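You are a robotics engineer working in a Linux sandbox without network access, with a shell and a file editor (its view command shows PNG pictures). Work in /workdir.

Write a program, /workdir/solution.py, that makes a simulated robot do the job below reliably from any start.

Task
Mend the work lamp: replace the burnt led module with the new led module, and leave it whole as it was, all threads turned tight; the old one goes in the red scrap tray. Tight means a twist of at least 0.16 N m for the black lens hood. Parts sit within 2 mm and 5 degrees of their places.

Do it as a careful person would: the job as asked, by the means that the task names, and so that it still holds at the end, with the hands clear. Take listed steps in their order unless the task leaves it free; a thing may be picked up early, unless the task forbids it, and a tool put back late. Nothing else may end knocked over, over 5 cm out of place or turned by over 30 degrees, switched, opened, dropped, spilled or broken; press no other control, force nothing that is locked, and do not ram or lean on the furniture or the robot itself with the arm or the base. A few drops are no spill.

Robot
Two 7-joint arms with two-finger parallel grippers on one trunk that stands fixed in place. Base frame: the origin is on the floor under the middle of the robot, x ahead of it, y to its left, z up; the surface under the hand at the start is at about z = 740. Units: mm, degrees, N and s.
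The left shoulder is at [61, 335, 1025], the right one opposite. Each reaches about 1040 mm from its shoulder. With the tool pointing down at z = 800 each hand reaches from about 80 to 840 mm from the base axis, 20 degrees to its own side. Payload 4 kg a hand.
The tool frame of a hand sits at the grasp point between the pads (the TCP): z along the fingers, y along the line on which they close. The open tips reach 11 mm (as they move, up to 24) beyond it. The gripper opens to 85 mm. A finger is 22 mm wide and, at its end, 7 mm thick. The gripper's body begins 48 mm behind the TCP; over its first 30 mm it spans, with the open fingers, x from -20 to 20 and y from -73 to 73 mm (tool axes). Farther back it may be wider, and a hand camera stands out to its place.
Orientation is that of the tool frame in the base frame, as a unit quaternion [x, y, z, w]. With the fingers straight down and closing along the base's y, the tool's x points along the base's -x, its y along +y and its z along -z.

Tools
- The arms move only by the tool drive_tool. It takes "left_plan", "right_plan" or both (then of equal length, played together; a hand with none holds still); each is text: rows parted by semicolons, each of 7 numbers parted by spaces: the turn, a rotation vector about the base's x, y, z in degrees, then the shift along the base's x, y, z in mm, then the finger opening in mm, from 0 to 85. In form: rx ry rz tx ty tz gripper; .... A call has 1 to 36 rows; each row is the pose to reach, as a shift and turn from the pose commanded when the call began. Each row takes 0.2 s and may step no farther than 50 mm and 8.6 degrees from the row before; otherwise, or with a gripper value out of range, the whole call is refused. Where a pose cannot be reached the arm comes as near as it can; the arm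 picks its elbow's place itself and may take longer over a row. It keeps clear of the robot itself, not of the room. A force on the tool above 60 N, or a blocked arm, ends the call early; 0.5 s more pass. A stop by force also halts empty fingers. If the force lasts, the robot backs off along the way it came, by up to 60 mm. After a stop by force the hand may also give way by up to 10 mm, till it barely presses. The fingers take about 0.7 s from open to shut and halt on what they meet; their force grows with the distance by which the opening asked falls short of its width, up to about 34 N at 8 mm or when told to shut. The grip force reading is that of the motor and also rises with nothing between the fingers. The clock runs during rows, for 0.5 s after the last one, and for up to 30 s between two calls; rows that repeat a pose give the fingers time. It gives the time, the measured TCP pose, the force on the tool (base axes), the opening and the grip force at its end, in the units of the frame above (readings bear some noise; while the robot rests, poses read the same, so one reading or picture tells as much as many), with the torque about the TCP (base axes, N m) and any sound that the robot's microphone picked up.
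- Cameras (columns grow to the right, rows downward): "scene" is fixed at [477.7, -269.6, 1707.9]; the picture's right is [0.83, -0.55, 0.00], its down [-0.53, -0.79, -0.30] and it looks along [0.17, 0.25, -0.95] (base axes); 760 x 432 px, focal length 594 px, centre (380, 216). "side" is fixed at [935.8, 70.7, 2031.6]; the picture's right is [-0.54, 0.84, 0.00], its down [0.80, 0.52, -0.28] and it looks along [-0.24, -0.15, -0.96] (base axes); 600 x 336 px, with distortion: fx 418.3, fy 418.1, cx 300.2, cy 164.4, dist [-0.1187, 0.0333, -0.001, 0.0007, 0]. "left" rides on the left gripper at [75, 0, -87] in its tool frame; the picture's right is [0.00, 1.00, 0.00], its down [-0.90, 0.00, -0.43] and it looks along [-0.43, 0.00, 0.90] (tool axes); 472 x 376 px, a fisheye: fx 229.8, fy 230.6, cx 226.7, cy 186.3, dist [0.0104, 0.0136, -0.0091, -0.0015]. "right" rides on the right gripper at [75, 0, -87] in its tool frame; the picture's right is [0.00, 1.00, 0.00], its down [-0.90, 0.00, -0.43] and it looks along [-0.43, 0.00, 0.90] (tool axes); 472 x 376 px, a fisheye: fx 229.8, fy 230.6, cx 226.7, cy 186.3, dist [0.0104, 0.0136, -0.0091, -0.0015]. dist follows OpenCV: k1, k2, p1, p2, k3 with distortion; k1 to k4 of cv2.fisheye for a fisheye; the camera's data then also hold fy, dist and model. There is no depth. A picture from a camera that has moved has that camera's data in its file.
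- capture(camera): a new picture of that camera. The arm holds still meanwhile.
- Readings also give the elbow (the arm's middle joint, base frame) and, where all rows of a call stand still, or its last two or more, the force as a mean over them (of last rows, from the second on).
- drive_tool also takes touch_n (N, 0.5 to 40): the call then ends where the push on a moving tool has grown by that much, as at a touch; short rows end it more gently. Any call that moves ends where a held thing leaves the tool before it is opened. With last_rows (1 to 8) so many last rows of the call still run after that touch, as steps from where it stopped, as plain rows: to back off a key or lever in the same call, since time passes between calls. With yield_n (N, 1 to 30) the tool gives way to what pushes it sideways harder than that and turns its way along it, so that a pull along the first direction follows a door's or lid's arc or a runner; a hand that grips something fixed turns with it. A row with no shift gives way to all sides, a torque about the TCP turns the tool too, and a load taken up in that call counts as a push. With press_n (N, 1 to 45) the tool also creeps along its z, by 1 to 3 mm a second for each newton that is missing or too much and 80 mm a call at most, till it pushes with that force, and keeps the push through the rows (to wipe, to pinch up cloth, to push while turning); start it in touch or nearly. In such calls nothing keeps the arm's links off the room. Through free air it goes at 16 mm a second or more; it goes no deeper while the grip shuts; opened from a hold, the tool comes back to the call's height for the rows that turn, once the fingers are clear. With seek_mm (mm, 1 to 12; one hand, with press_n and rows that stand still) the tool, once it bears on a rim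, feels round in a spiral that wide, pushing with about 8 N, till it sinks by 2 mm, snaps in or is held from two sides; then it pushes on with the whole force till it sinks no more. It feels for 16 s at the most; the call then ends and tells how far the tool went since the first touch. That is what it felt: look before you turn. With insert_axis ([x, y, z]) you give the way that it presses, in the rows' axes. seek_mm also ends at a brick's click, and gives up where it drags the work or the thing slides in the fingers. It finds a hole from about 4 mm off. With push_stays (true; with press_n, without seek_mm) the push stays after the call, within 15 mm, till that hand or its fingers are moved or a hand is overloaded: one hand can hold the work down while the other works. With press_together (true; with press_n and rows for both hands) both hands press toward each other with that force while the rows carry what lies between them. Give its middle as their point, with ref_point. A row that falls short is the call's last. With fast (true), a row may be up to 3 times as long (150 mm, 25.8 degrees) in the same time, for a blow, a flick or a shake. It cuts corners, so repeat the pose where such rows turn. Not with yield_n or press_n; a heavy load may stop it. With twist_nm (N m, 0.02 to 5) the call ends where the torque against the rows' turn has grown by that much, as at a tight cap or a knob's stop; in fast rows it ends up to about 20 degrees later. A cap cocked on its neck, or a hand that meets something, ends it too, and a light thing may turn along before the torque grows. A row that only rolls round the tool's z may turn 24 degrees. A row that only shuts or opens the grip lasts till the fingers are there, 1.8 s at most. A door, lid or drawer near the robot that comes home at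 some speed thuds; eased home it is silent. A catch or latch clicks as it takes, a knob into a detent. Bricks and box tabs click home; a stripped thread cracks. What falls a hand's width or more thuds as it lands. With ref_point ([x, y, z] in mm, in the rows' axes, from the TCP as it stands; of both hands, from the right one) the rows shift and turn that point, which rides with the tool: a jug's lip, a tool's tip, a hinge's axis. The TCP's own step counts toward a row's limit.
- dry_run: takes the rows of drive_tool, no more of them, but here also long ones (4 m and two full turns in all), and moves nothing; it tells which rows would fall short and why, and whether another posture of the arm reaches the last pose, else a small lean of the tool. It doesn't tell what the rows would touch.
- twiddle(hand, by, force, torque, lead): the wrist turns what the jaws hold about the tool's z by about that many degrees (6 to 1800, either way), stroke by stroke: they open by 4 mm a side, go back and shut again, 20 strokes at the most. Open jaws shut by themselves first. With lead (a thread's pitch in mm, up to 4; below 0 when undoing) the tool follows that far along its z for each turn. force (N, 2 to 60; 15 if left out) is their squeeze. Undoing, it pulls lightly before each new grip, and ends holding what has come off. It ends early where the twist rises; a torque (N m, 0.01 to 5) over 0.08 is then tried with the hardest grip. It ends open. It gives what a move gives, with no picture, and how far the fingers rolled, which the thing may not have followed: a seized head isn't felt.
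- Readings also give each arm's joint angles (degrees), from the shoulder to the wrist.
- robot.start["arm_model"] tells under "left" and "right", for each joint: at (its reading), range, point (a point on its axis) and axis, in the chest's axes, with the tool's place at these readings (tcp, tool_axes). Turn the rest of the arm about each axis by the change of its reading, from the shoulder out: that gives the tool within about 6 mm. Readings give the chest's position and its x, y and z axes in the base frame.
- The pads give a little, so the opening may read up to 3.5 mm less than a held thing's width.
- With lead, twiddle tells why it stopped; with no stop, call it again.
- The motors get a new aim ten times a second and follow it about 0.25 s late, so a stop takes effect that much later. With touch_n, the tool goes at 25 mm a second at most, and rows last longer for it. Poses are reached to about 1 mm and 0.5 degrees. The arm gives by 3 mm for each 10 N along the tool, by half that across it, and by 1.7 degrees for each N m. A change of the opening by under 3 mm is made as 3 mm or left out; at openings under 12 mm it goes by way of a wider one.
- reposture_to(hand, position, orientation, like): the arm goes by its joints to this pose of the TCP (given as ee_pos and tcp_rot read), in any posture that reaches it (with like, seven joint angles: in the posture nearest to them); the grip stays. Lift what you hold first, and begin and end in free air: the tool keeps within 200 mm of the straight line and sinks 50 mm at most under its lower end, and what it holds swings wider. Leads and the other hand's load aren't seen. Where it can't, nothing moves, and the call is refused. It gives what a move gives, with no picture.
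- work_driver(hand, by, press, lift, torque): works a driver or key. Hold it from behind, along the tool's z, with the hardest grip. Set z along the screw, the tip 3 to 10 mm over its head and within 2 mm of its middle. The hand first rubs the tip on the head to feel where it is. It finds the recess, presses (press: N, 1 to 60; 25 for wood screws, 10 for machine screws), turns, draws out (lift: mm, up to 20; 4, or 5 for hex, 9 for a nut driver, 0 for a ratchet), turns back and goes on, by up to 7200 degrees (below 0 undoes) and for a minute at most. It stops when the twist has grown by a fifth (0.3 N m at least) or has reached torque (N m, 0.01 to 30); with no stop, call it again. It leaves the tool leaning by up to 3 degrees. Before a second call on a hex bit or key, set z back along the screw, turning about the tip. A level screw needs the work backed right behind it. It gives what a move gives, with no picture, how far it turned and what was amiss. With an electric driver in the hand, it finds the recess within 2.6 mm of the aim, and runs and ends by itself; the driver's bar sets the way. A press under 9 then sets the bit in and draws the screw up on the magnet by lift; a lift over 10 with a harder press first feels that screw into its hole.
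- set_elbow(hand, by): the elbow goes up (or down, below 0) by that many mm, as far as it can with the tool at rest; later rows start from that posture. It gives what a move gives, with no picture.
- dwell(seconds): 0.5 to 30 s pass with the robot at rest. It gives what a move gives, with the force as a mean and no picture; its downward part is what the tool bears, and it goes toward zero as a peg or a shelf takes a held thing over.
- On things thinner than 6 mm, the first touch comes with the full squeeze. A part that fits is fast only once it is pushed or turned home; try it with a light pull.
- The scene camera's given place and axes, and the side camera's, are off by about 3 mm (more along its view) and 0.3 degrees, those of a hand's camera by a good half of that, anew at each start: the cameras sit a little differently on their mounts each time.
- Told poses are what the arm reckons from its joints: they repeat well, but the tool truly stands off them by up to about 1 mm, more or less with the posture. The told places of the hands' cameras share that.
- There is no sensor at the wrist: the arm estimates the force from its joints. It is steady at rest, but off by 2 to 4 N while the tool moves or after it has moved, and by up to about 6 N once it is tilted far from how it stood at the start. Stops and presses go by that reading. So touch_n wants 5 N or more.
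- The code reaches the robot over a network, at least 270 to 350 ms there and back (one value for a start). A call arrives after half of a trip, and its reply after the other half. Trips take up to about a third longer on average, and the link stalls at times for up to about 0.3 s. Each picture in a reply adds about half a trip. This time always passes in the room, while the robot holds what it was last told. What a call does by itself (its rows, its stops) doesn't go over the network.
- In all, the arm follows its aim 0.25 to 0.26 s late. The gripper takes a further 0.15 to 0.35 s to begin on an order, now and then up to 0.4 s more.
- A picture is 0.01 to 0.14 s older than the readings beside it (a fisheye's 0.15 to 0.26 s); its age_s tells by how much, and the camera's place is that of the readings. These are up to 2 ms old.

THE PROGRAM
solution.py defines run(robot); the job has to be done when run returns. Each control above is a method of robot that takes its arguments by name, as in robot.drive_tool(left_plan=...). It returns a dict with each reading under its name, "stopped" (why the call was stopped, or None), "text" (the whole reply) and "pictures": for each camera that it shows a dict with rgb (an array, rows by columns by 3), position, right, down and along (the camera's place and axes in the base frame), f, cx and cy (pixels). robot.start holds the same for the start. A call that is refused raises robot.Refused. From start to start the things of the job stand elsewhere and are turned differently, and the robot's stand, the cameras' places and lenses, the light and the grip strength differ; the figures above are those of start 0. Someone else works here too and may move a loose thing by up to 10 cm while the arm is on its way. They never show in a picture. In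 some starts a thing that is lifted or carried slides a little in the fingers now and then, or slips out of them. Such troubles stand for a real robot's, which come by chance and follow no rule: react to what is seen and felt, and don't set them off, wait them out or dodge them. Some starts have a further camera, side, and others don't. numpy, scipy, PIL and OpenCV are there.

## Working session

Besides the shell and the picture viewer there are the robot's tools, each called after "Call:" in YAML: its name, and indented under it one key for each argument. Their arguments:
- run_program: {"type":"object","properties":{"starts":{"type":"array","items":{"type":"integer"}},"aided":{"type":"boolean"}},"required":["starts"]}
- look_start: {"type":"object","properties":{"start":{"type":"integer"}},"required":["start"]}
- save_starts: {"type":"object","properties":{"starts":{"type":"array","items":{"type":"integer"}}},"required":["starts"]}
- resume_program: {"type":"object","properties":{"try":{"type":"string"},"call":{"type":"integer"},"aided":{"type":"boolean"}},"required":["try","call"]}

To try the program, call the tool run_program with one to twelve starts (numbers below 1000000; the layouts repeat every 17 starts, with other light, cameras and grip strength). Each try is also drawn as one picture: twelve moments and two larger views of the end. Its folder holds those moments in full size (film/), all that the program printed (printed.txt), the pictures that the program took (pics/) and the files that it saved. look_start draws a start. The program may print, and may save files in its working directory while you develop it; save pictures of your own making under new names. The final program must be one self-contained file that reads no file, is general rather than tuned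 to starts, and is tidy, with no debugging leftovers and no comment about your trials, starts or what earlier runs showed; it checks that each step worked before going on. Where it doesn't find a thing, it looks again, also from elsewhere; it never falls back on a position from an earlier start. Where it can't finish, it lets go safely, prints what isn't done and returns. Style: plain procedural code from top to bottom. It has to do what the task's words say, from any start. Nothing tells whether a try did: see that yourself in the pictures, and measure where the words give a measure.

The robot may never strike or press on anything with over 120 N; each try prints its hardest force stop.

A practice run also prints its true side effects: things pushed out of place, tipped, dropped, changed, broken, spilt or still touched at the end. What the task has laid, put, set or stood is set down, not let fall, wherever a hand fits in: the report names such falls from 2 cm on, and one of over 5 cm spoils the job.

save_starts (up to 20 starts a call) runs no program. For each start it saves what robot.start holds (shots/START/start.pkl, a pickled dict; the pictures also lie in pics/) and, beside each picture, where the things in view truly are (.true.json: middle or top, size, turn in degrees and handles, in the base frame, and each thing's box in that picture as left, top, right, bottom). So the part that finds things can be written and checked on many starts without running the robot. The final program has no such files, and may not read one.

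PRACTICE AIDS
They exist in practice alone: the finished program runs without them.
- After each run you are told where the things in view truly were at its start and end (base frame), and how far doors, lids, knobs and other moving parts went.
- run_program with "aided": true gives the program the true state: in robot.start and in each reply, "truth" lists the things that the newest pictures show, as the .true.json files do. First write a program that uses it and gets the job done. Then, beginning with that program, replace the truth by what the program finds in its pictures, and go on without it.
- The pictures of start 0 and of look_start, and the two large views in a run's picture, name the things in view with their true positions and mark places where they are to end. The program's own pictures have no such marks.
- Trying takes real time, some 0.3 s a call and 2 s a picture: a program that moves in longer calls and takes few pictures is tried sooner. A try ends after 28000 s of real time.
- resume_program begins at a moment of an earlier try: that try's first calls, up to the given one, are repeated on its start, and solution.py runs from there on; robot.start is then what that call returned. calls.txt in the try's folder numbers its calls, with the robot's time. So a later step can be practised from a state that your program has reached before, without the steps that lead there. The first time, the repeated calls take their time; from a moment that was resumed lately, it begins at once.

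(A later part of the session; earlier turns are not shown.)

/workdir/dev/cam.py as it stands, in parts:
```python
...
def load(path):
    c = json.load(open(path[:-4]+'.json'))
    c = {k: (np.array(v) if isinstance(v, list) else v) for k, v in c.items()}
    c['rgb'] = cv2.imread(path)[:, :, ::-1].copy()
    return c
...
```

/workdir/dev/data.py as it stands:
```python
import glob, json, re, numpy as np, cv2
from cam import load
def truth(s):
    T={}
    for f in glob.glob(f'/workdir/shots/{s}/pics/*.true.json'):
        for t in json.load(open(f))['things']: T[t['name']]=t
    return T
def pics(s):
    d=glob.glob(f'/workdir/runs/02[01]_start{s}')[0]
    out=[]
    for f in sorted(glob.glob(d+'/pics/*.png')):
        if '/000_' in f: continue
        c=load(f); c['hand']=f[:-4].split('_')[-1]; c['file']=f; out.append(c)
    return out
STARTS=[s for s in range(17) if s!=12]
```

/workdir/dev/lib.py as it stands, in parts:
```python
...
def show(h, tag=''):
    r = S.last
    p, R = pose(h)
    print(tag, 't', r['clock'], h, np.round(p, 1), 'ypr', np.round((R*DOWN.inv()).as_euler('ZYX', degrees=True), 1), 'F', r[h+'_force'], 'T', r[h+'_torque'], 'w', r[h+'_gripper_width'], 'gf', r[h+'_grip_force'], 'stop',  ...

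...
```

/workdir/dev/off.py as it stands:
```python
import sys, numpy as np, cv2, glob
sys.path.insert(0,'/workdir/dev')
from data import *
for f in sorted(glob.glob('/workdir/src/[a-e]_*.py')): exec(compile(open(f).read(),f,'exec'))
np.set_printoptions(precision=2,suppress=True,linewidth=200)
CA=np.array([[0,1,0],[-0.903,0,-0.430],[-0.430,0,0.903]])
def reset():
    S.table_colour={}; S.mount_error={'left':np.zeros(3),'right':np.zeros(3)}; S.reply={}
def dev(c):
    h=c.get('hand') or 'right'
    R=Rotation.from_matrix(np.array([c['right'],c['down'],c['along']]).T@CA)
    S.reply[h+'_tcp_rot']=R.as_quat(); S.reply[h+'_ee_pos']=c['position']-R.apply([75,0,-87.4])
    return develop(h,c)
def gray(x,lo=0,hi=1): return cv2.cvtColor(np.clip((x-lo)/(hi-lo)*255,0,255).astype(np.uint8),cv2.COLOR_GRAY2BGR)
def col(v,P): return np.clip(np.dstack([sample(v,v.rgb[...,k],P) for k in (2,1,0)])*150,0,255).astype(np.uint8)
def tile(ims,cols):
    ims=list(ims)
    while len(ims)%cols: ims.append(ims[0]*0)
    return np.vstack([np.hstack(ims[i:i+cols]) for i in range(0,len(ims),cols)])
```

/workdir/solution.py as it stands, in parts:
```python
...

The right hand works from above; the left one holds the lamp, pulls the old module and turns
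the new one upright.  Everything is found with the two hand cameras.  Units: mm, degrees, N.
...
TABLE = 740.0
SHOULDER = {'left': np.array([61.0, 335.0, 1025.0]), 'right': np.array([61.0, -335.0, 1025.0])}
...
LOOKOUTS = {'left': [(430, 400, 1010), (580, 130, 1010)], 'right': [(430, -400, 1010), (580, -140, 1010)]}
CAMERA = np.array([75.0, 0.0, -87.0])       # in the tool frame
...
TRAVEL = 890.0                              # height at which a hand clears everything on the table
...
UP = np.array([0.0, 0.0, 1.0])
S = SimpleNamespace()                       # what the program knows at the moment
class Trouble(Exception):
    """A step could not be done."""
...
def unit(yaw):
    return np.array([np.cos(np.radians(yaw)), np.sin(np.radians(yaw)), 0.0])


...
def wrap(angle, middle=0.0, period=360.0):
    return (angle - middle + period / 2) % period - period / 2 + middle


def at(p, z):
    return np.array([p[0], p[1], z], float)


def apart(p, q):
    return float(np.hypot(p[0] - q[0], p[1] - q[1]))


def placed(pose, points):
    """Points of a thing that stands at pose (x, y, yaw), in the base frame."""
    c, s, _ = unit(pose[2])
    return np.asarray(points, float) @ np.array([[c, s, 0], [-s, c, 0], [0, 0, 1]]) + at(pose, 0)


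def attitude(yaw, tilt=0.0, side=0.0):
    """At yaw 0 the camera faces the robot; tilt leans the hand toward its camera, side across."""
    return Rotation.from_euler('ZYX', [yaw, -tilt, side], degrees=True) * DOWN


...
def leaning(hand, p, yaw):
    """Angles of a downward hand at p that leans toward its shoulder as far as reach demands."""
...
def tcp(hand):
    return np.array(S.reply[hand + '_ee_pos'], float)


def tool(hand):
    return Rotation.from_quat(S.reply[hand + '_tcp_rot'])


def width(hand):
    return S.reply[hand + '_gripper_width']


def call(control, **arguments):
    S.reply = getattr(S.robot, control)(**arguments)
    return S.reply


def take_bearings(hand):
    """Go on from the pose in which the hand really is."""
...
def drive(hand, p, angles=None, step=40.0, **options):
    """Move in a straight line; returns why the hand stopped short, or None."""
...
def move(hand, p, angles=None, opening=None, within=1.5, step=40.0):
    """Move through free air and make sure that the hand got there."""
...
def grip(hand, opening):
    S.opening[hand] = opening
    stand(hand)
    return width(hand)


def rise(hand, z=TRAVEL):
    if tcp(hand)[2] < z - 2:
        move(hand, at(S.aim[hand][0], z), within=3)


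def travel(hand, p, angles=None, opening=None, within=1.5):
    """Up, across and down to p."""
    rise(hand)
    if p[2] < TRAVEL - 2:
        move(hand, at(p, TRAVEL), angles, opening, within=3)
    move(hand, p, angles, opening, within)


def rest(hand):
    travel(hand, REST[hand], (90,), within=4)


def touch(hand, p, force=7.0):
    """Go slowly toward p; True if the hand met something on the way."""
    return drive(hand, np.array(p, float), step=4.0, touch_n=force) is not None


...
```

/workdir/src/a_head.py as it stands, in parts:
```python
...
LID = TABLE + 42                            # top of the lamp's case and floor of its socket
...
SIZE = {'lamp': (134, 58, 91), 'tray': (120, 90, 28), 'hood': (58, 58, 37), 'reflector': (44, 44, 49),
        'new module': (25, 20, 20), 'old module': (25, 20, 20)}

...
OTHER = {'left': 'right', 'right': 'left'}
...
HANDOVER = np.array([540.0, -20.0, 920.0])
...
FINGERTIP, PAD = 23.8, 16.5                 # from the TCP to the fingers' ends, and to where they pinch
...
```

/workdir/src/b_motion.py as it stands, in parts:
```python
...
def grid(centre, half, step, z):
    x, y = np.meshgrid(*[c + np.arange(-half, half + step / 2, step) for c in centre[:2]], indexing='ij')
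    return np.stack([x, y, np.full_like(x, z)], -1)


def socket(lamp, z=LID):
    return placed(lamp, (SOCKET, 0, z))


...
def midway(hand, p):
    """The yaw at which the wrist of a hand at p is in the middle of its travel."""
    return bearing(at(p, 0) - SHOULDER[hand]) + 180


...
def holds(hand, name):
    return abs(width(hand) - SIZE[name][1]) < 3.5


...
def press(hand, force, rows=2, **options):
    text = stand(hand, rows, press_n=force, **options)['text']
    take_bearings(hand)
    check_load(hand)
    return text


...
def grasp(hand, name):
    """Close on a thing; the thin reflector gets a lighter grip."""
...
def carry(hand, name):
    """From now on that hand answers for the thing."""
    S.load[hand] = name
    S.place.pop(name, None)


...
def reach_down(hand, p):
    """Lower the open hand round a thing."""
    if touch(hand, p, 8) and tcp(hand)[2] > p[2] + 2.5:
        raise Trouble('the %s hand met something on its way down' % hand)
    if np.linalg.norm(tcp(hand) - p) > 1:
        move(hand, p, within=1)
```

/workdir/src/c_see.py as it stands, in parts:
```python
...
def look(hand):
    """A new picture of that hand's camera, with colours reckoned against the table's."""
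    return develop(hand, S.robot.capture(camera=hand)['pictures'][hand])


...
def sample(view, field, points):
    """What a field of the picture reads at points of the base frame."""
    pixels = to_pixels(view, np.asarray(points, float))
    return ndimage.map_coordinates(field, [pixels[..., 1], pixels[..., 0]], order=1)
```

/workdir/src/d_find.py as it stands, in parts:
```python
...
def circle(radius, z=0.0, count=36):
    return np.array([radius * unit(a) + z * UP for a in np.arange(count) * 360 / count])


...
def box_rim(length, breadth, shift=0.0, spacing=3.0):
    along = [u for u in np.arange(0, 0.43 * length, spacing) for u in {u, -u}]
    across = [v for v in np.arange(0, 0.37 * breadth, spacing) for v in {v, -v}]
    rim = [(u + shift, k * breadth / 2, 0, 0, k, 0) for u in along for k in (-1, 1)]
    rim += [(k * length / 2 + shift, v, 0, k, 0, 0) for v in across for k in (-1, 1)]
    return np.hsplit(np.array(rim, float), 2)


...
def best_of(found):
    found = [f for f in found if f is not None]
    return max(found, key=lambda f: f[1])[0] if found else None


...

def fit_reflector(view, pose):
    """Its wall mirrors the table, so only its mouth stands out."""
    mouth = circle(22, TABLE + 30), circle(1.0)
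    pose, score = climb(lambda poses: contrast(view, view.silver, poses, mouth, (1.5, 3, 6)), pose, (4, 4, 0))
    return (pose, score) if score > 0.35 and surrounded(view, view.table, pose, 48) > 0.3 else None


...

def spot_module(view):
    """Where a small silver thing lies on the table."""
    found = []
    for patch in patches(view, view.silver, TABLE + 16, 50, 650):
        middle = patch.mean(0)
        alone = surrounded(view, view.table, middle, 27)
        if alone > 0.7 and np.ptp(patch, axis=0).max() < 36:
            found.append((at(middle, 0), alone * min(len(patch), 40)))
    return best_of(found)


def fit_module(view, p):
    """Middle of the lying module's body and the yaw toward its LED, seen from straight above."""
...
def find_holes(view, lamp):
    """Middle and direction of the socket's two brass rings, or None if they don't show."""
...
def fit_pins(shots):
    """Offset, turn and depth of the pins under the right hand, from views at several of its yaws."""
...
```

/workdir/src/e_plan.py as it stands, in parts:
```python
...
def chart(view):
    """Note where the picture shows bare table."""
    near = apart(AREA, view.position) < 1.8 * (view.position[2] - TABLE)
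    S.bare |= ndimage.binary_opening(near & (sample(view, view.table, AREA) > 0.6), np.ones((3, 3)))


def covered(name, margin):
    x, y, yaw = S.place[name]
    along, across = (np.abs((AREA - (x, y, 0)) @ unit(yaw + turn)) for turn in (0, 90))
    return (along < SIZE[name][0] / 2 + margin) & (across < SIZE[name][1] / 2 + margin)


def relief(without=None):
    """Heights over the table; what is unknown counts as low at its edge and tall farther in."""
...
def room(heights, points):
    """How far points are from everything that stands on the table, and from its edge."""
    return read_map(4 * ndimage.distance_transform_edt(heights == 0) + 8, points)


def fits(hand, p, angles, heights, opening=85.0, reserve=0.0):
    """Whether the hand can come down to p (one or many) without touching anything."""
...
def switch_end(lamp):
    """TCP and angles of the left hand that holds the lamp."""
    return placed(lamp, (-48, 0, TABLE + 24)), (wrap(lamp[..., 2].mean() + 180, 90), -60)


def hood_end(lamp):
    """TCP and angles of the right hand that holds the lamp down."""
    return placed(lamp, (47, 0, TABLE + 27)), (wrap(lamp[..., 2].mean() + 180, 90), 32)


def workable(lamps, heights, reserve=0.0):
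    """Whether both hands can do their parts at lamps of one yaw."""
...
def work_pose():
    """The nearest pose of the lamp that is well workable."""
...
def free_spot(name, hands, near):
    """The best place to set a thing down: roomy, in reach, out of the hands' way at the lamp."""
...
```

View /workdir/dev/m.png

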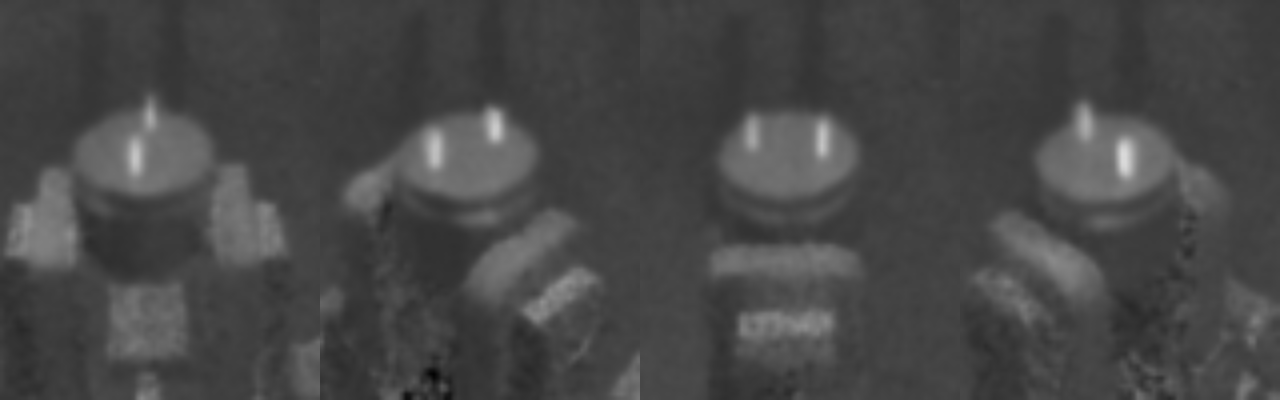

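```bash
cd /workdir; cat > src/f_look.py <<'E'


# ---------------------------------------------------------------- looking

def sight(view, name):
    """The pose at which the picture shows a thing, or None."""
    if 'module' not in name:
        return {'lamp': find_lamp, 'tray': find_tray, 'hood': find_hood, 'reflector': find_reflector}[name](view)
    others = [S.place[other] for other in S.place if 'module' in other and other != name]
    return spot_module(view, others)


def nearer_hand(p):
    return 'right' if apart(p, SHOULDER['right']) < max(700, apart(p, SHOULDER['left'])) else 'left'


def hover(hand, p, z=TRAVEL, turns=(0, -45, 45, -90, 90, -135, 135)):
    """A picture from straight above p, with the TCP at height z if there is room for that."""
    heights = relief()
    for height, turn in itertools.product((z, z + 20, TRAVEL, TRAVEL + 60), turns):
        yaw = midway(hand, p) + turn
        angles = leaning(hand, p + CAMERA[0] * unit(yaw), yaw)
        spot = at(p - attitude(*angles).apply(CAMERA), height)
        if fits(hand, spot - 8 * UP, angles, heights, S.opening[hand], reserve=-8):
            travel(hand, spot, angles)
            view = look(hand)
            chart(view)
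            return view
    raise Trouble('the %s hand cannot look at %s' % (hand, np.round(p[:2])))


def search(name):
    """Look for a thing all over the table."""
    for hand in ('left', 'right') if name == 'tray' else ('right', 'left'):
        rest(OTHER[hand])
        for p, yaw in itertools.product(LOOKOUTS[hand], (90, 200)):
            travel(hand, p, (yaw,), within=4)
            pose = sight(look(hand), name)
            if pose is not None:
                S.place[name] = pose
                return
    raise Trouble('the %s is nowhere to be seen' % name)


def examine(hand, name, **where):
    """Find a thing's exact pose from close above it; returns the picture that showed it."""
    z = TABLE + 75 if 'module' in name else TABLE + 110
    for height in (z, TRAVEL + 50, z, z, z):
        if not (S.holding and hand == 'right'):
            rest(OTHER[hand])
        view = hover(hand, S.place[name], height, **where)
        pose = sight(view, name)
        if pose is None and height > z:
            search(name)
        elif pose is not None:
            S.place[name] = pose
            if height == z and apart(view.position, pose) < 15:
                pose = fit_module(view, pose) if 'module' in name else pose
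                if pose is not None:
                    S.place[name] = pose
                    return view
    raise Trouble('the %s does not show clearly' % name)


def calibrate(hand, name):
    """Two looks from opposite sides tell by how much a camera is off on its mount."""
    while hand not in S.calibrated:
        first = examine(hand, name, turns=(-90, -45, -135, -160)).tool.as_matrix(), S.place[name]
        second = examine(hand, name, turns=(90, 135, 45, 160)).tool.as_matrix(), S.place[name]
        if apart(first[1], second[1]) < 12:
            S.mount_error[hand][:2] += np.linalg.solve((first[0] - second[0])[:2, :2], (second[1] - first[1])[:2])
            S.calibrated.add(hand)


def confirm(hand, name, tolerance=7.0):
    """A last look before the hand goes down, in case the thing was moved meanwhile."""
    pose = sight(look(hand), name)
    if pose is None or apart(pose, S.place[name]) > tolerance:
        if pose is not None:
            S.place[name] = pose
        raise Trouble('the %s is no longer where it was' % name)


def survey():
    """Map the table and find the lamp, the tray and the new module."""
    views = []
    for hand in ('right', 'left'):
        rest(hand)
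        views.append(look(hand))
    for hand in ('left', 'right'):
        rest(OTHER[hand])
        travel(hand, LOOKOUTS[hand][0], (90,), within=4)
        views.append(look(hand))
    for view in views:
        chart(view)
    for name in ('lamp', 'tray', 'new module'):
        found = [(pose, -apart(pose, view.position)) for view in views for pose in [sight(view, name)] if pose is not None]
        if found:
            S.place[name] = best_of(found)
        else:
            search(name)
        S.bare |= covered(name, 20)
E
cat > src/g_job.py <<'E'


# ---------------------------------------------------------------- handling

def persist(step, *arguments):
    """Do a step; after a mishap, get clear and begin it again."""
    for attempts_left in (3, 2, 1, 0):
        try:
            return step(*arguments)
        except Trouble as trouble:
            if not attempts_left:
                raise
            print('%s; trying again' % trouble)
            get_clear()


def get_clear():
    """Lift each hand that has nothing to carry off whatever it is at."""
    for hand in ('right', 'left'):
        if not S.load[hand] and not (hand == 'left' and S.holding):
            if tcp(hand)[2] < TRAVEL - 10 and S.opening[hand] < width(hand) - 3:
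                grip(hand, min(85, width(hand) + 16))
            rise(hand)


def pinch(hand, p, yaws, opening, without):
    """TCP and angles at which the pads meet p, at the first yaw that leaves room for the hand."""
    heights = relief(without)
    for yaw in yaws:
        angles = leaning(hand, p, yaw)
        turned = attitude(*angles)
        spot = p - turned.apply(PAD * UP)
        tips = turned.apply([(x, y * (opening / 2 + 7), FINGERTIP) for x in (-11, 11) for y in (-1, 1)])
        spot[2] = max(spot[2], TABLE + 2 - tips[:, 2].min())
        if abs(yaw - midway(hand, p)) < 158 and fits(hand, spot, angles, heights, opening, reserve=-8):
            return spot, angles
    return None


def pick(hand, name, p, yaws, opening):
    """Take a thing off the table with the pads at p."""
    found = pinch(hand, p, yaws, opening, name)
    if found is None:
        raise Trouble('there is no room to take the ' + name)
    spot, angles = found
    travel(hand, at(spot, max(spot[2] + 20, TABLE + SIZE[name][2] + 32)), angles, opening)
    confirm(hand, name)
    reach_down(hand, spot)
    grasp(hand, name)
    carry(hand, name)
    return spot


def put(hand, p, angles, margin=14):
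    """Lower what the hand carries till it bears, with the TCP at about p, and let go."""
    move(hand, p + margin * UP, angles)
    if not touch(hand, p - margin * UP, 6):
        raise Trouble('nothing takes the %s over' % S.load[hand])
    name = S.load[hand]
    grip(hand, min(85, SIZE[name][1] + 17))
    rise(hand)


def both_ways(hand, p, yaw):
    return sorted((wrap(yaw + k, midway(hand, p)) for k in (0, 180)), key=lambda y: abs(y - midway(hand, p)))


def shift_lamp(goal):
    """Carry the lamp to the goal, just off the table where the way is free."""
    hand = nearer_hand(S.place['lamp'])
    examine(hand, 'lamp')
    lamp = S.place['lamp']
    turn = wrap(goal[2] - lamp[2])
    way = np.linspace(lamp, at(goal, lamp[2] + turn), 8)
    free = (room(relief('lamp'), placed(way, box_rim(134, 58)[0])) > 8).all()
    lift = (6 if free else 36) * UP
    start, end = (placed(pose, (-16, 0, TABLE + 22)) for pose in (lamp, goal))
    spot = pick(hand, 'lamp', start, [yaw - turn / 2 for yaw in both_ways(hand, start, lamp[2] + turn / 2)], 85)
    yaw, tilt, side = S.angles[hand]
    target = placed(at(end, turn), spot - at(start, 0))
    S.place['lamp'] = goal
    move(hand, spot + lift)
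    move(hand, target + lift, (yaw + turn, tilt, side), step=15)
    put(hand, target, None, margin=6)


def hold_lamp():
    """The left hand takes the lamp by its switch end, if need be after the lamp is moved into reach."""
    if S.holding:
        return
    hand = nearer_hand(S.place['lamp'])
    calibrate(hand, 'lamp')
    examine(hand, 'lamp')
    if not workable(S.place['lamp'], relief('lamp')):
        if S.home is None:
            S.home = S.place['lamp']
        shift_lamp(work_pose())
        calibrate('right', 'lamp')
        examine('right', 'lamp')
    rest('right')
    p, angles = switch_end(S.place['lamp'])
    travel('left', p + 50 * UP, angles, 85)
    confirm('left', 'lamp', 10)
    reach_down('left', p)
    grasp('left', 'lamp')
    S.holding = True
    examine('right', 'lamp')


def over_socket(z, opening=None):
    p = socket(S.place['lamp'], z)
    travel('right', p, (midway('right', p) - 70,), opening, within=0.7)


def park(name, z):
    """Set what the right hand carries down on a free spot; z is the TCP's height when it stands."""
    for _ in range(4):
        spot = free_spot(name, ['right'], placed(S.place['lamp'], (80, -130, 0)))
        move('right', at(spot, TRAVEL), within=4)
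        put('right', at(spot, z), None)
        S.place[name] = at(spot, 0)
        return


def fetch(name, z, opening):
    """The right hand takes up a parked part."""
    examine('right', name)
    p = at(S.place[name], z - PAD)
    pick('right', name, p, midway('right', p) + np.array([-70, -115, -25, 20, 65]), opening)


# ---------------------------------------------------------------- the job

def take_off_hood():
    hold_lamp()
    over_socket(LID + 75, 85)
    reach_down('right', socket(S.place['lamp'], LID + 27))
    grasp('right', 'hood')
    for _ in range(4):
        text = call('twiddle', hand='right', by=-720, force=40, lead=-2)['text']
        take_bearings('right')
        if 'come off' in text:
            break
    else:
        S.opening['right'] = 75
        raise Trouble('the hood does not come off')
    carry('right', 'hood')
    rise('right')
    park('hood', TABLE + 27)


def take_off_reflector():
    """The lens sits in the reflector's mouth, so both come out in one grip."""
    hold_lamp()
    over_socket(LID + 75, 62)
    reach_down('right', socket(S.place['lamp'], LID + 36))
    grasp('right', 'reflector')
    carry('right', 'reflector')
    rise('right')
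    park('reflector', TABLE + 36)


def pull_old_module():
    hold_lamp()
    lamp = S.place['lamp']
    p, angles = hood_end(lamp)
    travel('right', p + 50 * UP, angles, 85)
    reach_down('right', p)
    grasp('right', 'lamp')
    grip('left', 85)
    S.holding = False
    start, angles = switch_end(lamp)
    p = socket(lamp, LID + 22) - attitude(*angles).apply(17 * UP)
    move('left', at(start, p[2] + 25))
    move('left', p + 25 * UP, opening=36)
    reach_down('left', p)
    grasp('left', 'old module')
    drive('left', p + 28 * UP, step=3)
    if not holds('left', 'old module'):
        raise Trouble('the old module did not come out')
    carry('left', 'old module')
    grip('right', 85)
    rest('right')


def scrap_old_module():
    rise('left')
    move('left', S.aim['left'][0], (S.angles['left'][0],), within=4)
    examine('left', 'tray')
    p = at(S.place['tray'], TABLE + 35)
    yaw = midway('left', p) - 145
    angles = np.add(leaning('left', p, yaw), (0, 10, 0))
    p -= at(attitude(*angles).apply(PAD * UP), 0)
    travel('left', p + 35 * UP, angles)
    confirm('left', 'tray', 18)
    put('left', p, angles)


def left_pinch():
    """Where and how the left hand takes the lying new module by its pin end, if it can."""
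    module = S.place['new module']
    p, yaw = placed(module, (-12.5, 0, TABLE + 10)), wrap(module[2], midway('left', module))
    found = pinch('left', p, [yaw], 40, 'new module')
    return (p, [yaw], 40) if found and not np.any(found[1][1:]) else None


def lay_module_ready():
    """Lay the new module where, and how, the left hand can take it."""
    hand = nearer_hand(S.place['new module'])
    module = S.place['new module']
    p = at(module, TABLE + 10)
    pick(hand, 'new module', p, both_ways(hand, p, module[2]), 36)
    spot = free_spot('hood', ['left', 'right'], module)
    flip = S.angles[hand][0] - module[2]
    yaws = midway(hand, spot) + np.arange(-130, 131, 10)
    yaws = yaws[np.abs(wrap(yaws - flip - midway('left', spot))) < 110]
    angles = np.append(min(yaws, key=lambda yaw: abs(yaw - S.angles[hand][0])), S.angles[hand][1:])
    target = at(spot - attitude(*angles).apply(PAD * UP), S.aim[hand][0][2])
    travel(hand, at(target, TRAVEL), angles)
    put(hand, target, angles)
    S.place['new module'] = at(spot, angles[0] - flip)


def take_new_module():
    """The left hand picks the module up, stands it upright and passes it to the right hand."""
    examine(nearer_hand(S.place['new module']), 'new module')
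    if not left_pinch():
        lay_module_ready()
    calibrate('left', 'new module')
    examine('left', 'new module')
    if not left_pinch():
        raise Trouble('the new module lies awkwardly')
    pick('left', 'new module', *left_pinch())
    travel('left', HANDOVER, (270,), within=4)
    move('left', HANDOVER, (270, 90), within=0.7)
    axis = HANDOVER + PAD * unit(270)
    travel('right', axis + (0, -60, 110), (90,), 36)
    move('right', axis + 65 * UP)
    reach_down('right', axis + 37 * UP)
    grasp('right', 'new module')
    grip('left', 85)
    carry('right', 'new module')


def measure_pins():
    """The left camera watches the pins from below while the right hand turns."""
    shots = []
    for yaw in (292, 225, 157, 90):
        move('right', HANDOVER + PAD * unit(270) + 37 * UP, (yaw,), within=0.7)
        shots.append((look('left'), at(tcp('right'), yaw), tcp('right')[2]))
    move('left', HANDOVER + (0, 120, 0), within=4)
    move('left', HANDOVER + (0, 160, 20), (270,), within=4)
    rest('left')
    pins = fit_pins(shots)
    if pins is None:
        raise Trouble('the pins do not show')
    return pins


def plug_in_new_module():
    take_new_module()
    pins, depth = measure_pins()
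    hold_lamp()
    lamp = S.place['lamp']
    holes = find_holes(hover('right', socket(lamp), LID + 60), lamp)
    if holes is None:
        raise Trouble('the socket does not show')
    yaw = wrap(holes[2] - pins[2], midway('right', holes) - 55, 180)
    p = holes - placed((0, 0, yaw), at(pins, 0))
    travel('right', at(p, LID + 56), (yaw,))
    move('right', at(p, LID + 46), within=0.4)
    text = press('right', 14, seek_mm=2)
    if 'snap' not in text and tcp('right')[2] > LID + 38:
        raise Trouble('the pins do not enter the socket')
    grip('right', 30)
    rise('right', LID + 60)
    grip('right', 0)
    move('right', at(holes, LID + 48))
    press('right', 40, rows=8)
    seated = tcp('right')[2] < LID + 45
    rise('right')
    if not seated:
        raise Trouble('the new module does not go home')


def put_back_reflector():
    hold_lamp()
    fetch('reflector', TABLE + 36, 62)
    over_socket(LID + 70)
    touch('right', socket(S.place['lamp'], LID + 47))
    press('right', 8, seek_mm=3)
    if tcp('right')[2] > LID + 40:
        raise Trouble('the reflector does not sink into its seat')
    grip('right', 62)
    rise('right')


def put_back_hood():
    hold_lamp()
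    fetch('hood', TABLE + 27, 80)
    over_socket(LID + 82)
    touch('right', socket(S.place['lamp'], LID + 42), 8)
    press('right', 8, seek_mm=3)
    S.load['right'] = None
    for _ in range(4):
        stopped = call('twiddle', hand='right', by=900, force=40, lead=2, torque=0.3)['stopped']
        take_bearings('right')
        S.opening['right'] = 78
        if stopped:
            break
    grip('right', 85)
    rise('right')
    if 'torque' not in (stopped or ''):
        raise Trouble('the hood does not come tight')


def put_back_lamp():
    rest('left')
    if S.home is not None:
        shift_lamp(S.home)
    rest('left')
    rest('right')


def run(robot):
    S.robot, S.reply = robot, robot.start
    S.aim, S.angles, S.table_colour, S.place = {}, {}, {}, {}
    S.opening, S.load = {'left': 85.0, 'right': 85.0}, {'left': None, 'right': None}
    S.mount_error, S.calibrated = {'left': np.zeros(3), 'right': np.zeros(3)}, set()
    S.bare, S.holding, S.home = np.zeros(AREA.shape[:2], bool), False, None
    for hand in ('left', 'right'):
        take_bearings(hand)
    steps = [survey, take_off_hood, take_off_reflector, pull_old_module, scrap_old_module,
             plug_in_new_module, put_back_reflector, put_back_hood, put_back_lamp]
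    try:
        while steps:
            persist(steps[0])
            steps.pop(0)
        print('The lamp is mended.')
    except (Trouble, robot.Refused) as trouble:
        print('Stopped: %s.' % trouble)
        print('Not done: %s.' % ', '.join(step.__name__.replace('_', ' ') for step in steps))
E
python - <<'E'
s=open('/workdir/src/d_find.py').read()
s=s.replace('''def spot_module(view):
    """Where a small silver thing lies on the table."""''','''def spot_module(view, others=()):
    """Where a small silver thing lies on the table, apart from the others."""''')
s=s.replace("np.ptp(patch, axis=0).max() < 36:","np.ptp(patch, axis=0).max() < 36 and all(apart(middle, p) > 18 for p in others):")
open('/workdir/src/d_find.py','w').write(s)
E
cat > dev/log.py <<'E'


# ================= dev logging
import functools, traceback, time as _time
np.set_printoptions(precision=1, suppress=True, linewidth=200)
_LOG = open('log.txt', 'w'); _T = {}; _D = [0]; _N = [0]
_NAMES = {'lamp': 'yellow lamp body', 'tray': 'red scrap tray', 'hood': 'black lens hood', 'reflector': 'reflector', 'new module': 'new led module', 'old module': 'burnt led module', 'lens': 'lens'}
def _log(*a): print('%6.1f #%d' % (S.reply['clock'], _N[0]), '  '*_D[0], *a, file=_LOG, flush=True)
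def _truth(r):
    for t in r.get('truth', []) or []:
        if 'centre' in t: _T[t['name']] = t
def _tr(name):
    t = _T.get(_NAMES[name]); return None if t is None else (t['centre'], t['yaw'], t['tilt'])
class _Robot:
    def __init__(self, r): self._r = r; self.start = r.start; self.Refused = r.Refused; _truth(r.start)
    def __getattr__(self, k):
        f = getattr(self._r, k)
        def g(**kw):
            r = f(**kw); _N[0] += 1; _truth(r)
            if k != 'capture':
                h = kw.get('hand') or ('left' if 'left_plan' in kw else 'right')
                ex = [l for l in r['text'].split('\n') if any(w in l for w in ('went', 'heard', 'rolled', 'stopped'))]
                if ex or 'press_n' in kw or k != 'drive_tool':
                    S.reply = r
                    _log('*', k, {a: b for a, b in kw.items() if 'plan' not in a}, h, np.array(r[h+'_ee_pos']), 'F', r[h+'_force'], 'w', r[h+'_gripper_width'], [e[:150].replace('the commanded pose', '').replace('the force on the tool changed by as much as was asked', 'TOUCH') for e in ex])
            return r
        return g
def _wrap(name, show=None):
    f = globals()[name]
    @functools.wraps(f)
    def g(*a, **k):
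        short = [x if isinstance(x, (str, int, float)) else np.array(x) if isinstance(x, (np.ndarray, tuple)) else '.' for x in a]
        if not show: _log(name, *short); _D[0] += 1
        try:
            r = f(*a, **k)
        except Trouble as e:
            if not hasattr(e, 'seen'): e.seen = 1; _log('!! TROUBLE', e)
            raise
        finally:
            if not show: _D[0] -= 1
        if show: _log(name, *short, '->', show(r, *a))
        return r
    globals()[name] = g
for _n in 'survey take_off_hood take_off_reflector pull_old_module scrap_old_module plug_in_new_module put_back_reflector put_back_hood put_back_lamp hold_lamp shift_lamp park fetch search take_new_module lay_module_ready measure_pins pick put get_clear'.split():
    if _n in globals(): _wrap(_n)
_wrap('examine', lambda r, h, n: (S.place[n], 'true', _tr(n)))
_wrap('confirm', lambda r, h, n, *a: ('true', _tr(n)))
_wrap('calibrate', lambda r, h, n: S.mount_error[h])
_wrap('grasp', lambda r, h, n: (tcp(h), width(h), S.reply[h+'_grip_force']))
_wrap('fit_pins', lambda r, *a: (r, _tr('new module')))
_wrap('find_holes', lambda r, v, l: (r, socket(l)))
_run = run
def run(robot):
    _run(_Robot(robot))
    _log('END', {n: _tr(n) for n in _NAMES}, 'cpu', _time.process_time())
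E
cat > dev/mk3.sh <<'E'
#!/bin/bash
cd /workdir; cat src/[a-g]_*.py "$@" > solution.py; python -m pyflakes solution.py 2>/dev/null; python -c "import solution"; wc -l solution.py
E
chmod +x dev/mk3.sh; dev/mk3.sh dev/log.py
```

```text
1107 solution.py
```

Call:
run_program:
  starts: [12]
  aided: true

```text
start 12: the program ran to its end; ended at 737 s after 348 calls; force stops 0; side effects: none; picture: runs/022_start12/film.png
truly, at the start (base frame, mm): yellow lamp body middle [501.0, -2.0, 765.0], turned -91.0 degrees; reflector middle [500.0, -36.0, 797.0], turned -91.0 degrees; lens middle [500.0, -36.0, 818.0], turned -91.0 degrees; new led module middle [480.0, -205.0, 750.0], turned -57.0 degrees; black lens hood middle [500.0, -36.0, 801.0], turned -91.0 degrees; burnt led module middle [500.0, -36.0, 788.0], turned -91.0 degrees; scrap tray top [624.0, 236.0, 744.0], turned -115.0 degrees; red scrap tray middle [624.0, 236.0, 754.0], turned -115.0 degrees; work lamp leaflet middle [779.0, -95.0, 873.0], turned -78.0 degrees
truly, at the end (base frame, mm): yellow lamp body middle [507.0, 5.0, 765.0], turned -90.0 degrees; reflector middle [508.0, -29.0, 797.0], turned -77.0 degrees; lens middle [508.0, -30.0, 818.0], turned -79.0 degrees; new led module middle [507.0, -29.0, 788.0], turned 90.0 degrees; black lens hood middle [424.0, -296.0, 758.0], turned -1.0 degrees; burnt led module middle [634.0, 245.0, 754.0], turned -64.0 degrees; scrap tray top [624.0, 236.0, 744.0], turned -115.0 degrees; red scrap tray middle [624.0, 236.0, 754.0], turned -115.0 degrees
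the hood does not show clearly; trying again
the hood does not show clearly; trying again
the hood does not show clearly; trying again
Stopped: the hood does not show clearly.
Not done: put back hood, put back lamp.
```

```bash
cd /workdir; ls runs/022_start12 | head; cat runs/022_start12/log.txt | cut -c1-260; wc -l src/*
```

```text
calls.txt
film
film.png
log.txt
pics
printed.txt
solution.py
   0.0 #0  survey
  21.6 #10  take_off_hood
  21.6 #10    hold_lamp
  26.2 #13      examine right lamp -> (array([501.1,  -2.7, -91.3]), 'true', ([501.0, -2.0, 765.0], -91.0, 0))
  35.5 #18      examine right lamp -> (array([500.6,  -3.1, -91.3]), 'true', ([501.0, -2.0, 765.0], -91.0, 0))
  35.5 #18      calibrate right lamp -> [0.  0.3 0. ]
  42.6 #22      examine right lamp -> (array([501.4,  -2.6, -91.1]), 'true', ([501.0, -2.0, 765.0], -91.0, 0))
  52.7 #27      confirm left lamp 10 -> ('true', ([501.0, -2.0, 765.0], -91.0, 0))
  59.2 #29      grasp left lamp -> (array([502.3,  45.6, 764. ]), 57.9, 30.8)
  64.0 #32      examine right lamp -> (array([503.3,  -1.6, -91. ]), 'true', ([503.0, -1.0, 765.0], -91.0, 0))
  74.5 #37    grasp right hood -> (array([502.2, -35.3, 809.1]), 57.3, 30.2)
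 143.2 #38    * twiddle {'hand': 'right', 'by': -720, 'force': 40, 'lead': -2} right [502.9 -36.  813.9] F [0.7, -0.1, -0.5] w 71.5 ['fingers rolled: -720.0']
 182.2 #39    * twiddle {'hand': 'right', 'by': -720, 'force': 40, 'lead': -2} right [503.2 -34.6 821.4] F [1.0, 1.8, -2.6] w 57.6 ['fingers rolled: -450.0', 'stopped: it has come off its thread and is still held']
 183.5 #40    park hood 767.0
 185.7 #41      put right [ 424. -296.  767.] .
 189.5 #43        * drive_tool {'touch_n': 6} right [ 424.2 -295.8  766.3] F [0.2, 0.0, 1.2] w 57.3 ["stopped in row 6 (right hand): TOUCH;  now lies on the row's line, as far along as t"]
 192.6 #45  take_off_reflector
 192.6 #45    hold_lamp
 207.5 #50    grasp right reflector -> (array([502.7, -35.3, 818.2]), 43.5, 17.9)
 208.8 #51    park reflector 776.0
 210.9 #52      put right [ 400. -176.  776.] .
 214.3 #54        * drive_tool {'touch_n': 6} right [ 400.  -175.7  776. ] F [1.4, 0.6, 2.5] w 43.5 ["stopped in row 6 (right hand): TOUCH;  now lies on the row's line, as far along as t"]
 217.7 #56  pull_old_module
 217.7 #56    hold_lamp
 227.6 #60    grasp right lamp -> (array([502.5, -49.5, 767.2]), 57.9, 30.0)
 237.1 #66    grasp left old module -> (array([502.8, -20.8, 812.2]), 20.0, 30.9)
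 239.9 #67    * drive_tool {} left [502.9 -21.  840.3] F [0.5, 1.2, 0.2] w 20.0 ['heard: pop']
 246.0 #70  scrap_old_module
 254.0 #75    examine left tray -> (array([623.6, 236.6,  65.2]), 'true', ([624.0, 236.0, 754.0], -115.0, 0))
 262.6 #80    confirm left tray 18 -> ('true', ([624.0, 236.0, 754.0], -115.0, 0))
 262.6 #80    put left [621.  235.3 775. ] [25.1 10.   0. ]
 266.2 #82      * drive_tool {'touch_n': 6} left [621.1 235.6 775.8] F [0.7, -0.9, 2.8] w 20.0 ["stopped in row 6 (left hand): TOUCH;  now lies on the row's line, as far along as th"]
 269.9 #84  plug_in_new_module
 269.9 #84    take_new_module
 292.0 #99      examine right new module -> (array([ 481.7, -207.4,  304.5]), 'true', ([480.0, -205.0, 750.0], -57.0, 90))
 292.0 #99      lay_module_ready
 292.0 #99        pick right new module [ 481.7 -207.4  750. ] . 36
 299.3 #103          confirm right new module -> ('true', ([480.0, -205.0, 750.0], -57.0, 90))
 303.4 #105          grasp right new module -> (array([ 481.7, -207.3,  767. ]), 20.0, 30.1)
 309.6 #107        put right [424.  172.  766.5] [234.4   0.    0. ]
 313.2 #109          * drive_tool {'touch_n': 6} right [424.  171.8 765.8] F [0.4, 0.5, 2.5] w 19.5 ["stopped in row 6 (right hand): TOUCH;  now lies on the row's line, as far along as t"]
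 325.6 #115      examine left new module -> (array([423.4, 171.7,  53.6]), 'true', ([422.0, 169.0, 750.0], -36.0, 90))
 335.9 #120      examine left new module -> (array([421.5, 170.9,  54. ]), 'true', ([422.0, 169.0, 750.0], -36.0, 90))
 335.9 #120      calibrate left new module -> [0.8 0.7 0. ]
 342.4 #124      examine left new module -> (array([423. , 171.3,  54.3]), 'true', ([422.0, 169.0, 750.0], -36.0, 90))
 342.4 #124      pick left new module [415.7 161.1 750. ] . 40
 349.3 #128        confirm left new module -> ('true', ([422.0, 169.0, 750.0], -36.0, 90))
 358.9 #135        grasp left new module -> (array([415.9, 160.7, 766.1]), 19.5, 30.9)
 387.2 #148      grasp right new module -> (array([539.9, -36.8, 956.8]), 19.5, 31.0)
 389.0 #149    measure_pins
 422.1 #166      fit_pins . -> ((array([ 0. , -0.1,  9.2]), np.float64(35.95)), ([540.0, -37.0, 931.0], 99.0, 0))
 422.1 #166    hold_lamp
 422.1 #166      calibrate right lamp -> [0.  0.3 0. ]
 427.9 #169      examine right lamp -> (array([503.7,   0.5, -90.7]), 'true', ([503.0, 0.0, 765.0], -91.0, 0))
 437.6 #174      confirm left lamp 10 -> ('true', ([503.0, 0.0, 765.0], -91.0, 0))
 443.7 #176      grasp left lamp -> (array([504.5,  48.1, 764.7]), 57.9, 30.6)
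 449.1 #179      examine right lamp -> (array([504.5,   0.8, -91.1]), 'true', ([504.0, 1.0, 765.0], -91.0, 0))
 452.6 #183    find_holes . [504.5   0.8 -91.1] -> (array([504.2, -32.8, -91.1]), array([503.8, -33.2, 782. ]))
 472.6 #189    * drive_tool {'press_n': 14, 'seek_mm': 2} right [503.9 -32.2 815.6] F [0.8, 0.2, 0.3] w 19.5 ['the right tool went since the first touch: [0.0, 0.2, -4.5]', 'heard: snap', 'stopped in row 2 (right hand): it sank and bears again, or is held from
 480.1 #194    * drive_tool {'press_n': 40} right [504.6 -32.2 824.7] F [-10.9, -8.1, 39.5] w 0.0 []
 482.4 #196  put_back_reflector
 482.4 #196    hold_lamp
 482.4 #196    fetch reflector 776.0 62
 487.6 #199      examine right reflector -> (array([ 400.8, -176.3,    0. ]), 'true', ([400.0, -176.0, 755.0], -89.0, 0))
 487.6 #199      pick right reflector [ 400.8 -176.3  759.5] [135.  90. 180. 225. 270.] 62
 493.2 #203        confirm right reflector -> ('true', ([400.0, -176.0, 755.0], -89.0, 0))
 499.0 #205        grasp right reflector -> (array([ 401.2, -176.2,  775.9]), 44.0, 18.1)
 527.1 #211    * drive_tool {'press_n': 8, 'seek_mm': 3} right [507.  -32.6 815.2] F [-2.0, 2.6, 6.3] w 44.0 ['the right tool went since the first touch: [2.5, 0.0, -2.5]']
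 530.2 #213  put_back_hood
 530.2 #213    hold_lamp
 530.2 #213    fetch hood 767.0 80
 537.6 #220      search hood
 560.5 #236      !! TROUBLE the hood does not show clearly
 560.5 #236  get_clear
 562.1 #237  put_back_hood
 562.1 #237    hold_lamp
 562.1 #237      calibrate right lamp -> [0.  0.3 0. ]
 565.8 #240      examine right lamp -> (array([505.1,   3. , -90.7]), 'true', ([504.0, 3.0, 765.0], -91.0, 0))
 576.3 #246      confirm left lamp 10 -> ('true', ([504.0, 3.0, 765.0], -91.0, 0))
 582.5 #248      grasp left lamp -> (array([505.6,  51. , 764. ]), 57.9, 30.8)
 586.7 #251      examine right lamp -> (array([506.1,   3.4, -90.5]), 'true', ([506.0, 4.0, 765.0], -90.0, 0))
 586.7 #251    fetch hood 767.0 80
 594.8 #258      search hood
 617.8 #274      !! TROUBLE the hood does not show clearly
 617.8 #274  get_clear
 619.4 #275  put_back_hood
 619.4 #275    hold_lamp
 619.4 #275      calibrate right lamp -> [0.  0.3 0. ]
 624.6 #278      examine right lamp -> (array([505.6,   3.5, -90.6]), 'true', ([505.0, 4.0, 765.0], -90.0, 0))
 634.3 #283      confirm left lamp 10 -> ('true', ([505.0, 4.0, 765.0], -90.0, 0))
 641.1 #285      grasp left lamp -> (array([506. ,  52. , 764.1]), 57.9, 30.3)
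 646.0 #288      examine right lamp -> (array([507.6,   4. , -90.5]), 'true', ([507.0, 4.0, 765.0], -90.0, 0))
 646.0 #288    fetch hood 767.0 80
 655.0 #295      search hood
 678.3 #311      !! TROUBLE the hood does not show clearly
 678.3 #311  get_clear
 679.9 #312  put_back_hood
 679.9 #312    hold_lamp
 679.9 #312      calibrate right lamp -> [0.  0.3 0. ]
 683.5 #315      examine right lamp -> (array([506.7,   3.8, -90.3]), 'true', ([506.0, 4.0, 765.0], -90.0, 0))
 692.4 #320      confirm left lamp 10 -> ('true', ([506.0, 4.0, 765.0], -90.0, 0))
 699.3 #322      grasp left lamp -> (array([506.6,  52.4, 763.8]), 57.9, 30.9)
 704.1 #325      examine right lamp -> (array([507.3,   4.4, -90.3]), 'true', ([507.0, 5.0, 765.0], -90.0, 0))
 704.1 #325    fetch hood 767.0 80
 713.1 #332      search hood
 736.2 #348      !! TROUBLE the hood does not show clearly
 736.2 #348  END {'lamp': ([507.0, 5.0, 765.0], -90.0, 0), 'tray': ([624.0, 236.0, 754.0], -115.0, 0), 'hood': ([424.0, -296.0, 758.0], -1.0, 0), 'reflector': ([508.0, -29.0, 797.0], -77.0, 0), 'new module': ([507.0, -29.0, 788.0], 90.0, 1), 'old module': ([63
   42 src/a_head.py
  212 src/b_motion.py
   50 src/c_see.py
  210 src/d_find.py
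   94 src/e_plan.py
  102 src/f_look.py
  342 src/g_job.py
 1052 total
```

```bash
cd /workdir; ls runs/022_start12/pics/*.png | wc -l; ls runs/022_start12/pics/*.png | xargs -n1 basename | tr '\n' ' '; sed -n '210,222p' runs/022_start12/calls.txt
```

```text
67
000_left.png 000_right.png 000_scene.png 000_side.png 004_right.png 006_left.png 009_left.png 013_right.png 016_right.png 023_right.png 028_right.png 034_left.png 041_right.png 093_left.png 099_left.png 109_right.png 112_right.png 115_right.png 119_right.png 124_right.png 137_left.png 143_left.png 147_left.png 152_left.png 180_left.png 184_left.png 186_left.png 189_left.png 196_right.png 202_left.png 207_right.png 211_right.png 229_right.png 233_right.png 248_right.png 251_right.png 256_right.png 259_right.png 264_right.png 268_right.png 272_right.png 278_left.png 284_right.png 288_right.png 291_right.png 296_right.png 299_right.png 303_right.png 308_right.png 312_right.png 317_left.png 322_right.png 327_right.png 330_right.png 335_right.png 338_right.png 342_right.png 346_right.png 350_right.png 356_left.png 361_right.png 365_right.png 368_right.png 373_right.png 377_right.png 381_right.png 385_right.png 210 509.1 s drive_tool
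211 527.1 s drive_tool
212 528.9 s drive_tool
213 530.2 s drive_tool
214 532.8 s drive_tool
215 533.8 s drive_tool
216 534.8 s drive_tool
217 535.1 s capture
218 536.4 s drive_tool
219 537.6 s drive_tool
220 537.9 s capture
221 539.8 s drive_tool
222 541.9 s drive_tool
```

View /workdir/runs/022_start12/film.png

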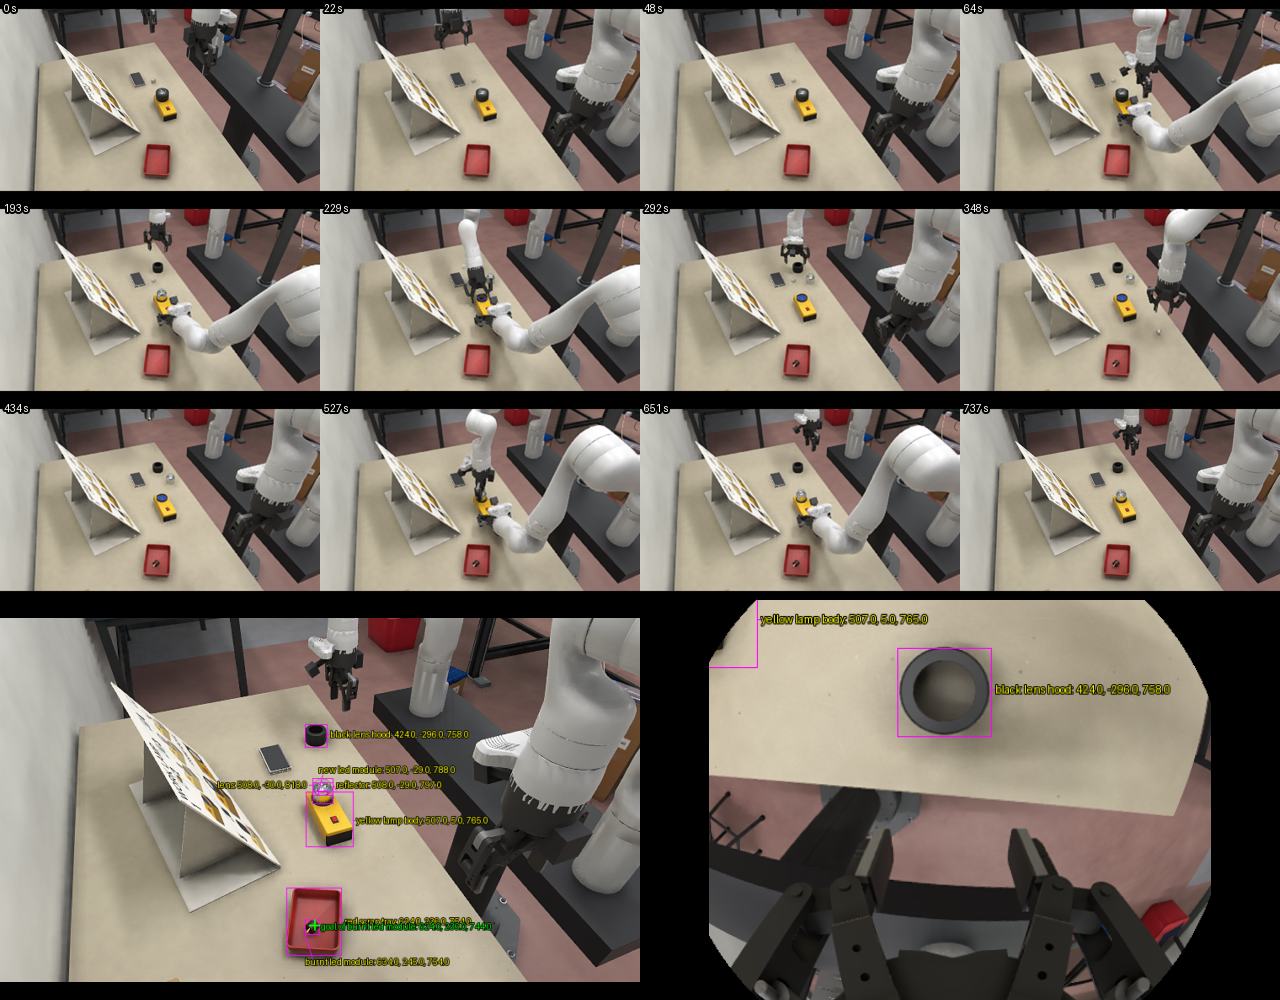

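```bash
cd /workdir/dev; cat >> off.py <<'E'
def runpics(run):
    """call number -> picture"""
    d=glob.glob(f'/workdir/runs/{run}*')[0]
    files=[f for f in sorted(glob.glob(d+'/pics/*.png'),key=lambda f:int(f.split('/')[-1].split('_')[0])) if '/000_' not in f]
    calls=[int(l.split()[0]) for l in open(d+'/calls.txt') if 'capture' in l]
    calls=calls[len(calls)-len(files):]
    out={}
    for n,f in zip(calls,files):
        c=load(f); c['hand']=f[:-4].split('_')[-1]; c['file']=f; out[n]=c
    return out
def views(run):
    reset(); return {n:dev(c) for n,c in runpics(run).items()}
E
cat > p8.py <<'E'
from off import *
V=views('022_start12'); print(list(V))
ims=[]
for n,p,z in ((217,(424,-296),777),(220,(424,-296),777),(200,(400,-176),770),(204,(400,-176),770),(93,(480,-205),759),(96,(480,-205),759)):
    n=min(V,key=lambda k:abs(k-n)); v=V[n]; g=grid(p,60,0.5,z)
    ims+= [np.vstack([col(v,g),gray(sample(v,v.light,g),0,1.5),gray(sample(v,v.warmth,g),-0.4,0.4),gray(sample(v,v.silver,g))])]
    print(n,v.position,sample(v,v.light,circle(25,777)+at(p,0))[::4],sample(v,v.warmth,circle(25,777)+at(p,0))[::4])
cv2.imwrite('m.png',np.hstack(ims))
E
python p8.py
```

```text
[3, 5, 7, 10, 13, 18, 22, 27, 32, 75, 80, 89, 92, 95, 99, 103, 115, 120, 124, 128, 154, 158, 160, 162, 169, 174, 179, 183, 199, 203, 217, 220, 225, 228, 232, 236, 240, 246, 251, 255, 258, 263, 266, 270, 274, 278, 283, 288, 292, 295, 300, 303, 307, 311, 315, 320, 325, 329, 332, 337, 340, 344, 348]
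217 [ 425.1 -297.2  937.4] [0.51 0.54 0.56 0.56 0.5  0.41 0.42 0.44 0.47] [-0.14 -0.14 -0.15 -0.15 -0.15 -0.14 -0.15 -0.15 -0.15]
220 [ 424.  -297.1 1013. ] [0.49 0.53 0.52 0.47 0.45 0.41 0.41 0.44 0.45] [-0.14 -0.14 -0.15 -0.14 -0.13 -0.14 -0.14 -0.14 -0.15]
199 [ 400.3 -176.9  936.6] [0.94 1.01 1.03 1.04 0.97 0.85 0.83 0.74 0.79] [-0.01 -0.01 -0.02 -0.02 -0.02 -0.01 -0.    0.01  0.01]
203 [ 454.7 -229.6  907.1] [0.94 1.05 1.11 1.01 1.08 1.05 0.95 0.72 0.67] [-0.06 -0.04 -0.01 -0.02 -0.02 -0.01 -0.03  0.01  0.  ]
92 [ 481.9 -207.7 1012.9] [1.04 1.09 1.05 1.03 1.03 1.03 0.97 0.95 1.  ] [-0.01 -0.01 -0.01 -0.01 -0.01 -0.01 -0.01 -0.01 -0.01]
95 [ 482.  -206.7  902.2] [1.02 1.06 1.08 1.05 1.04 1.01 1.   1.04 1.04] [-0.   -0.01 -0.01 -0.01 -0.02 -0.01 -0.01 -0.01 -0.01]
```

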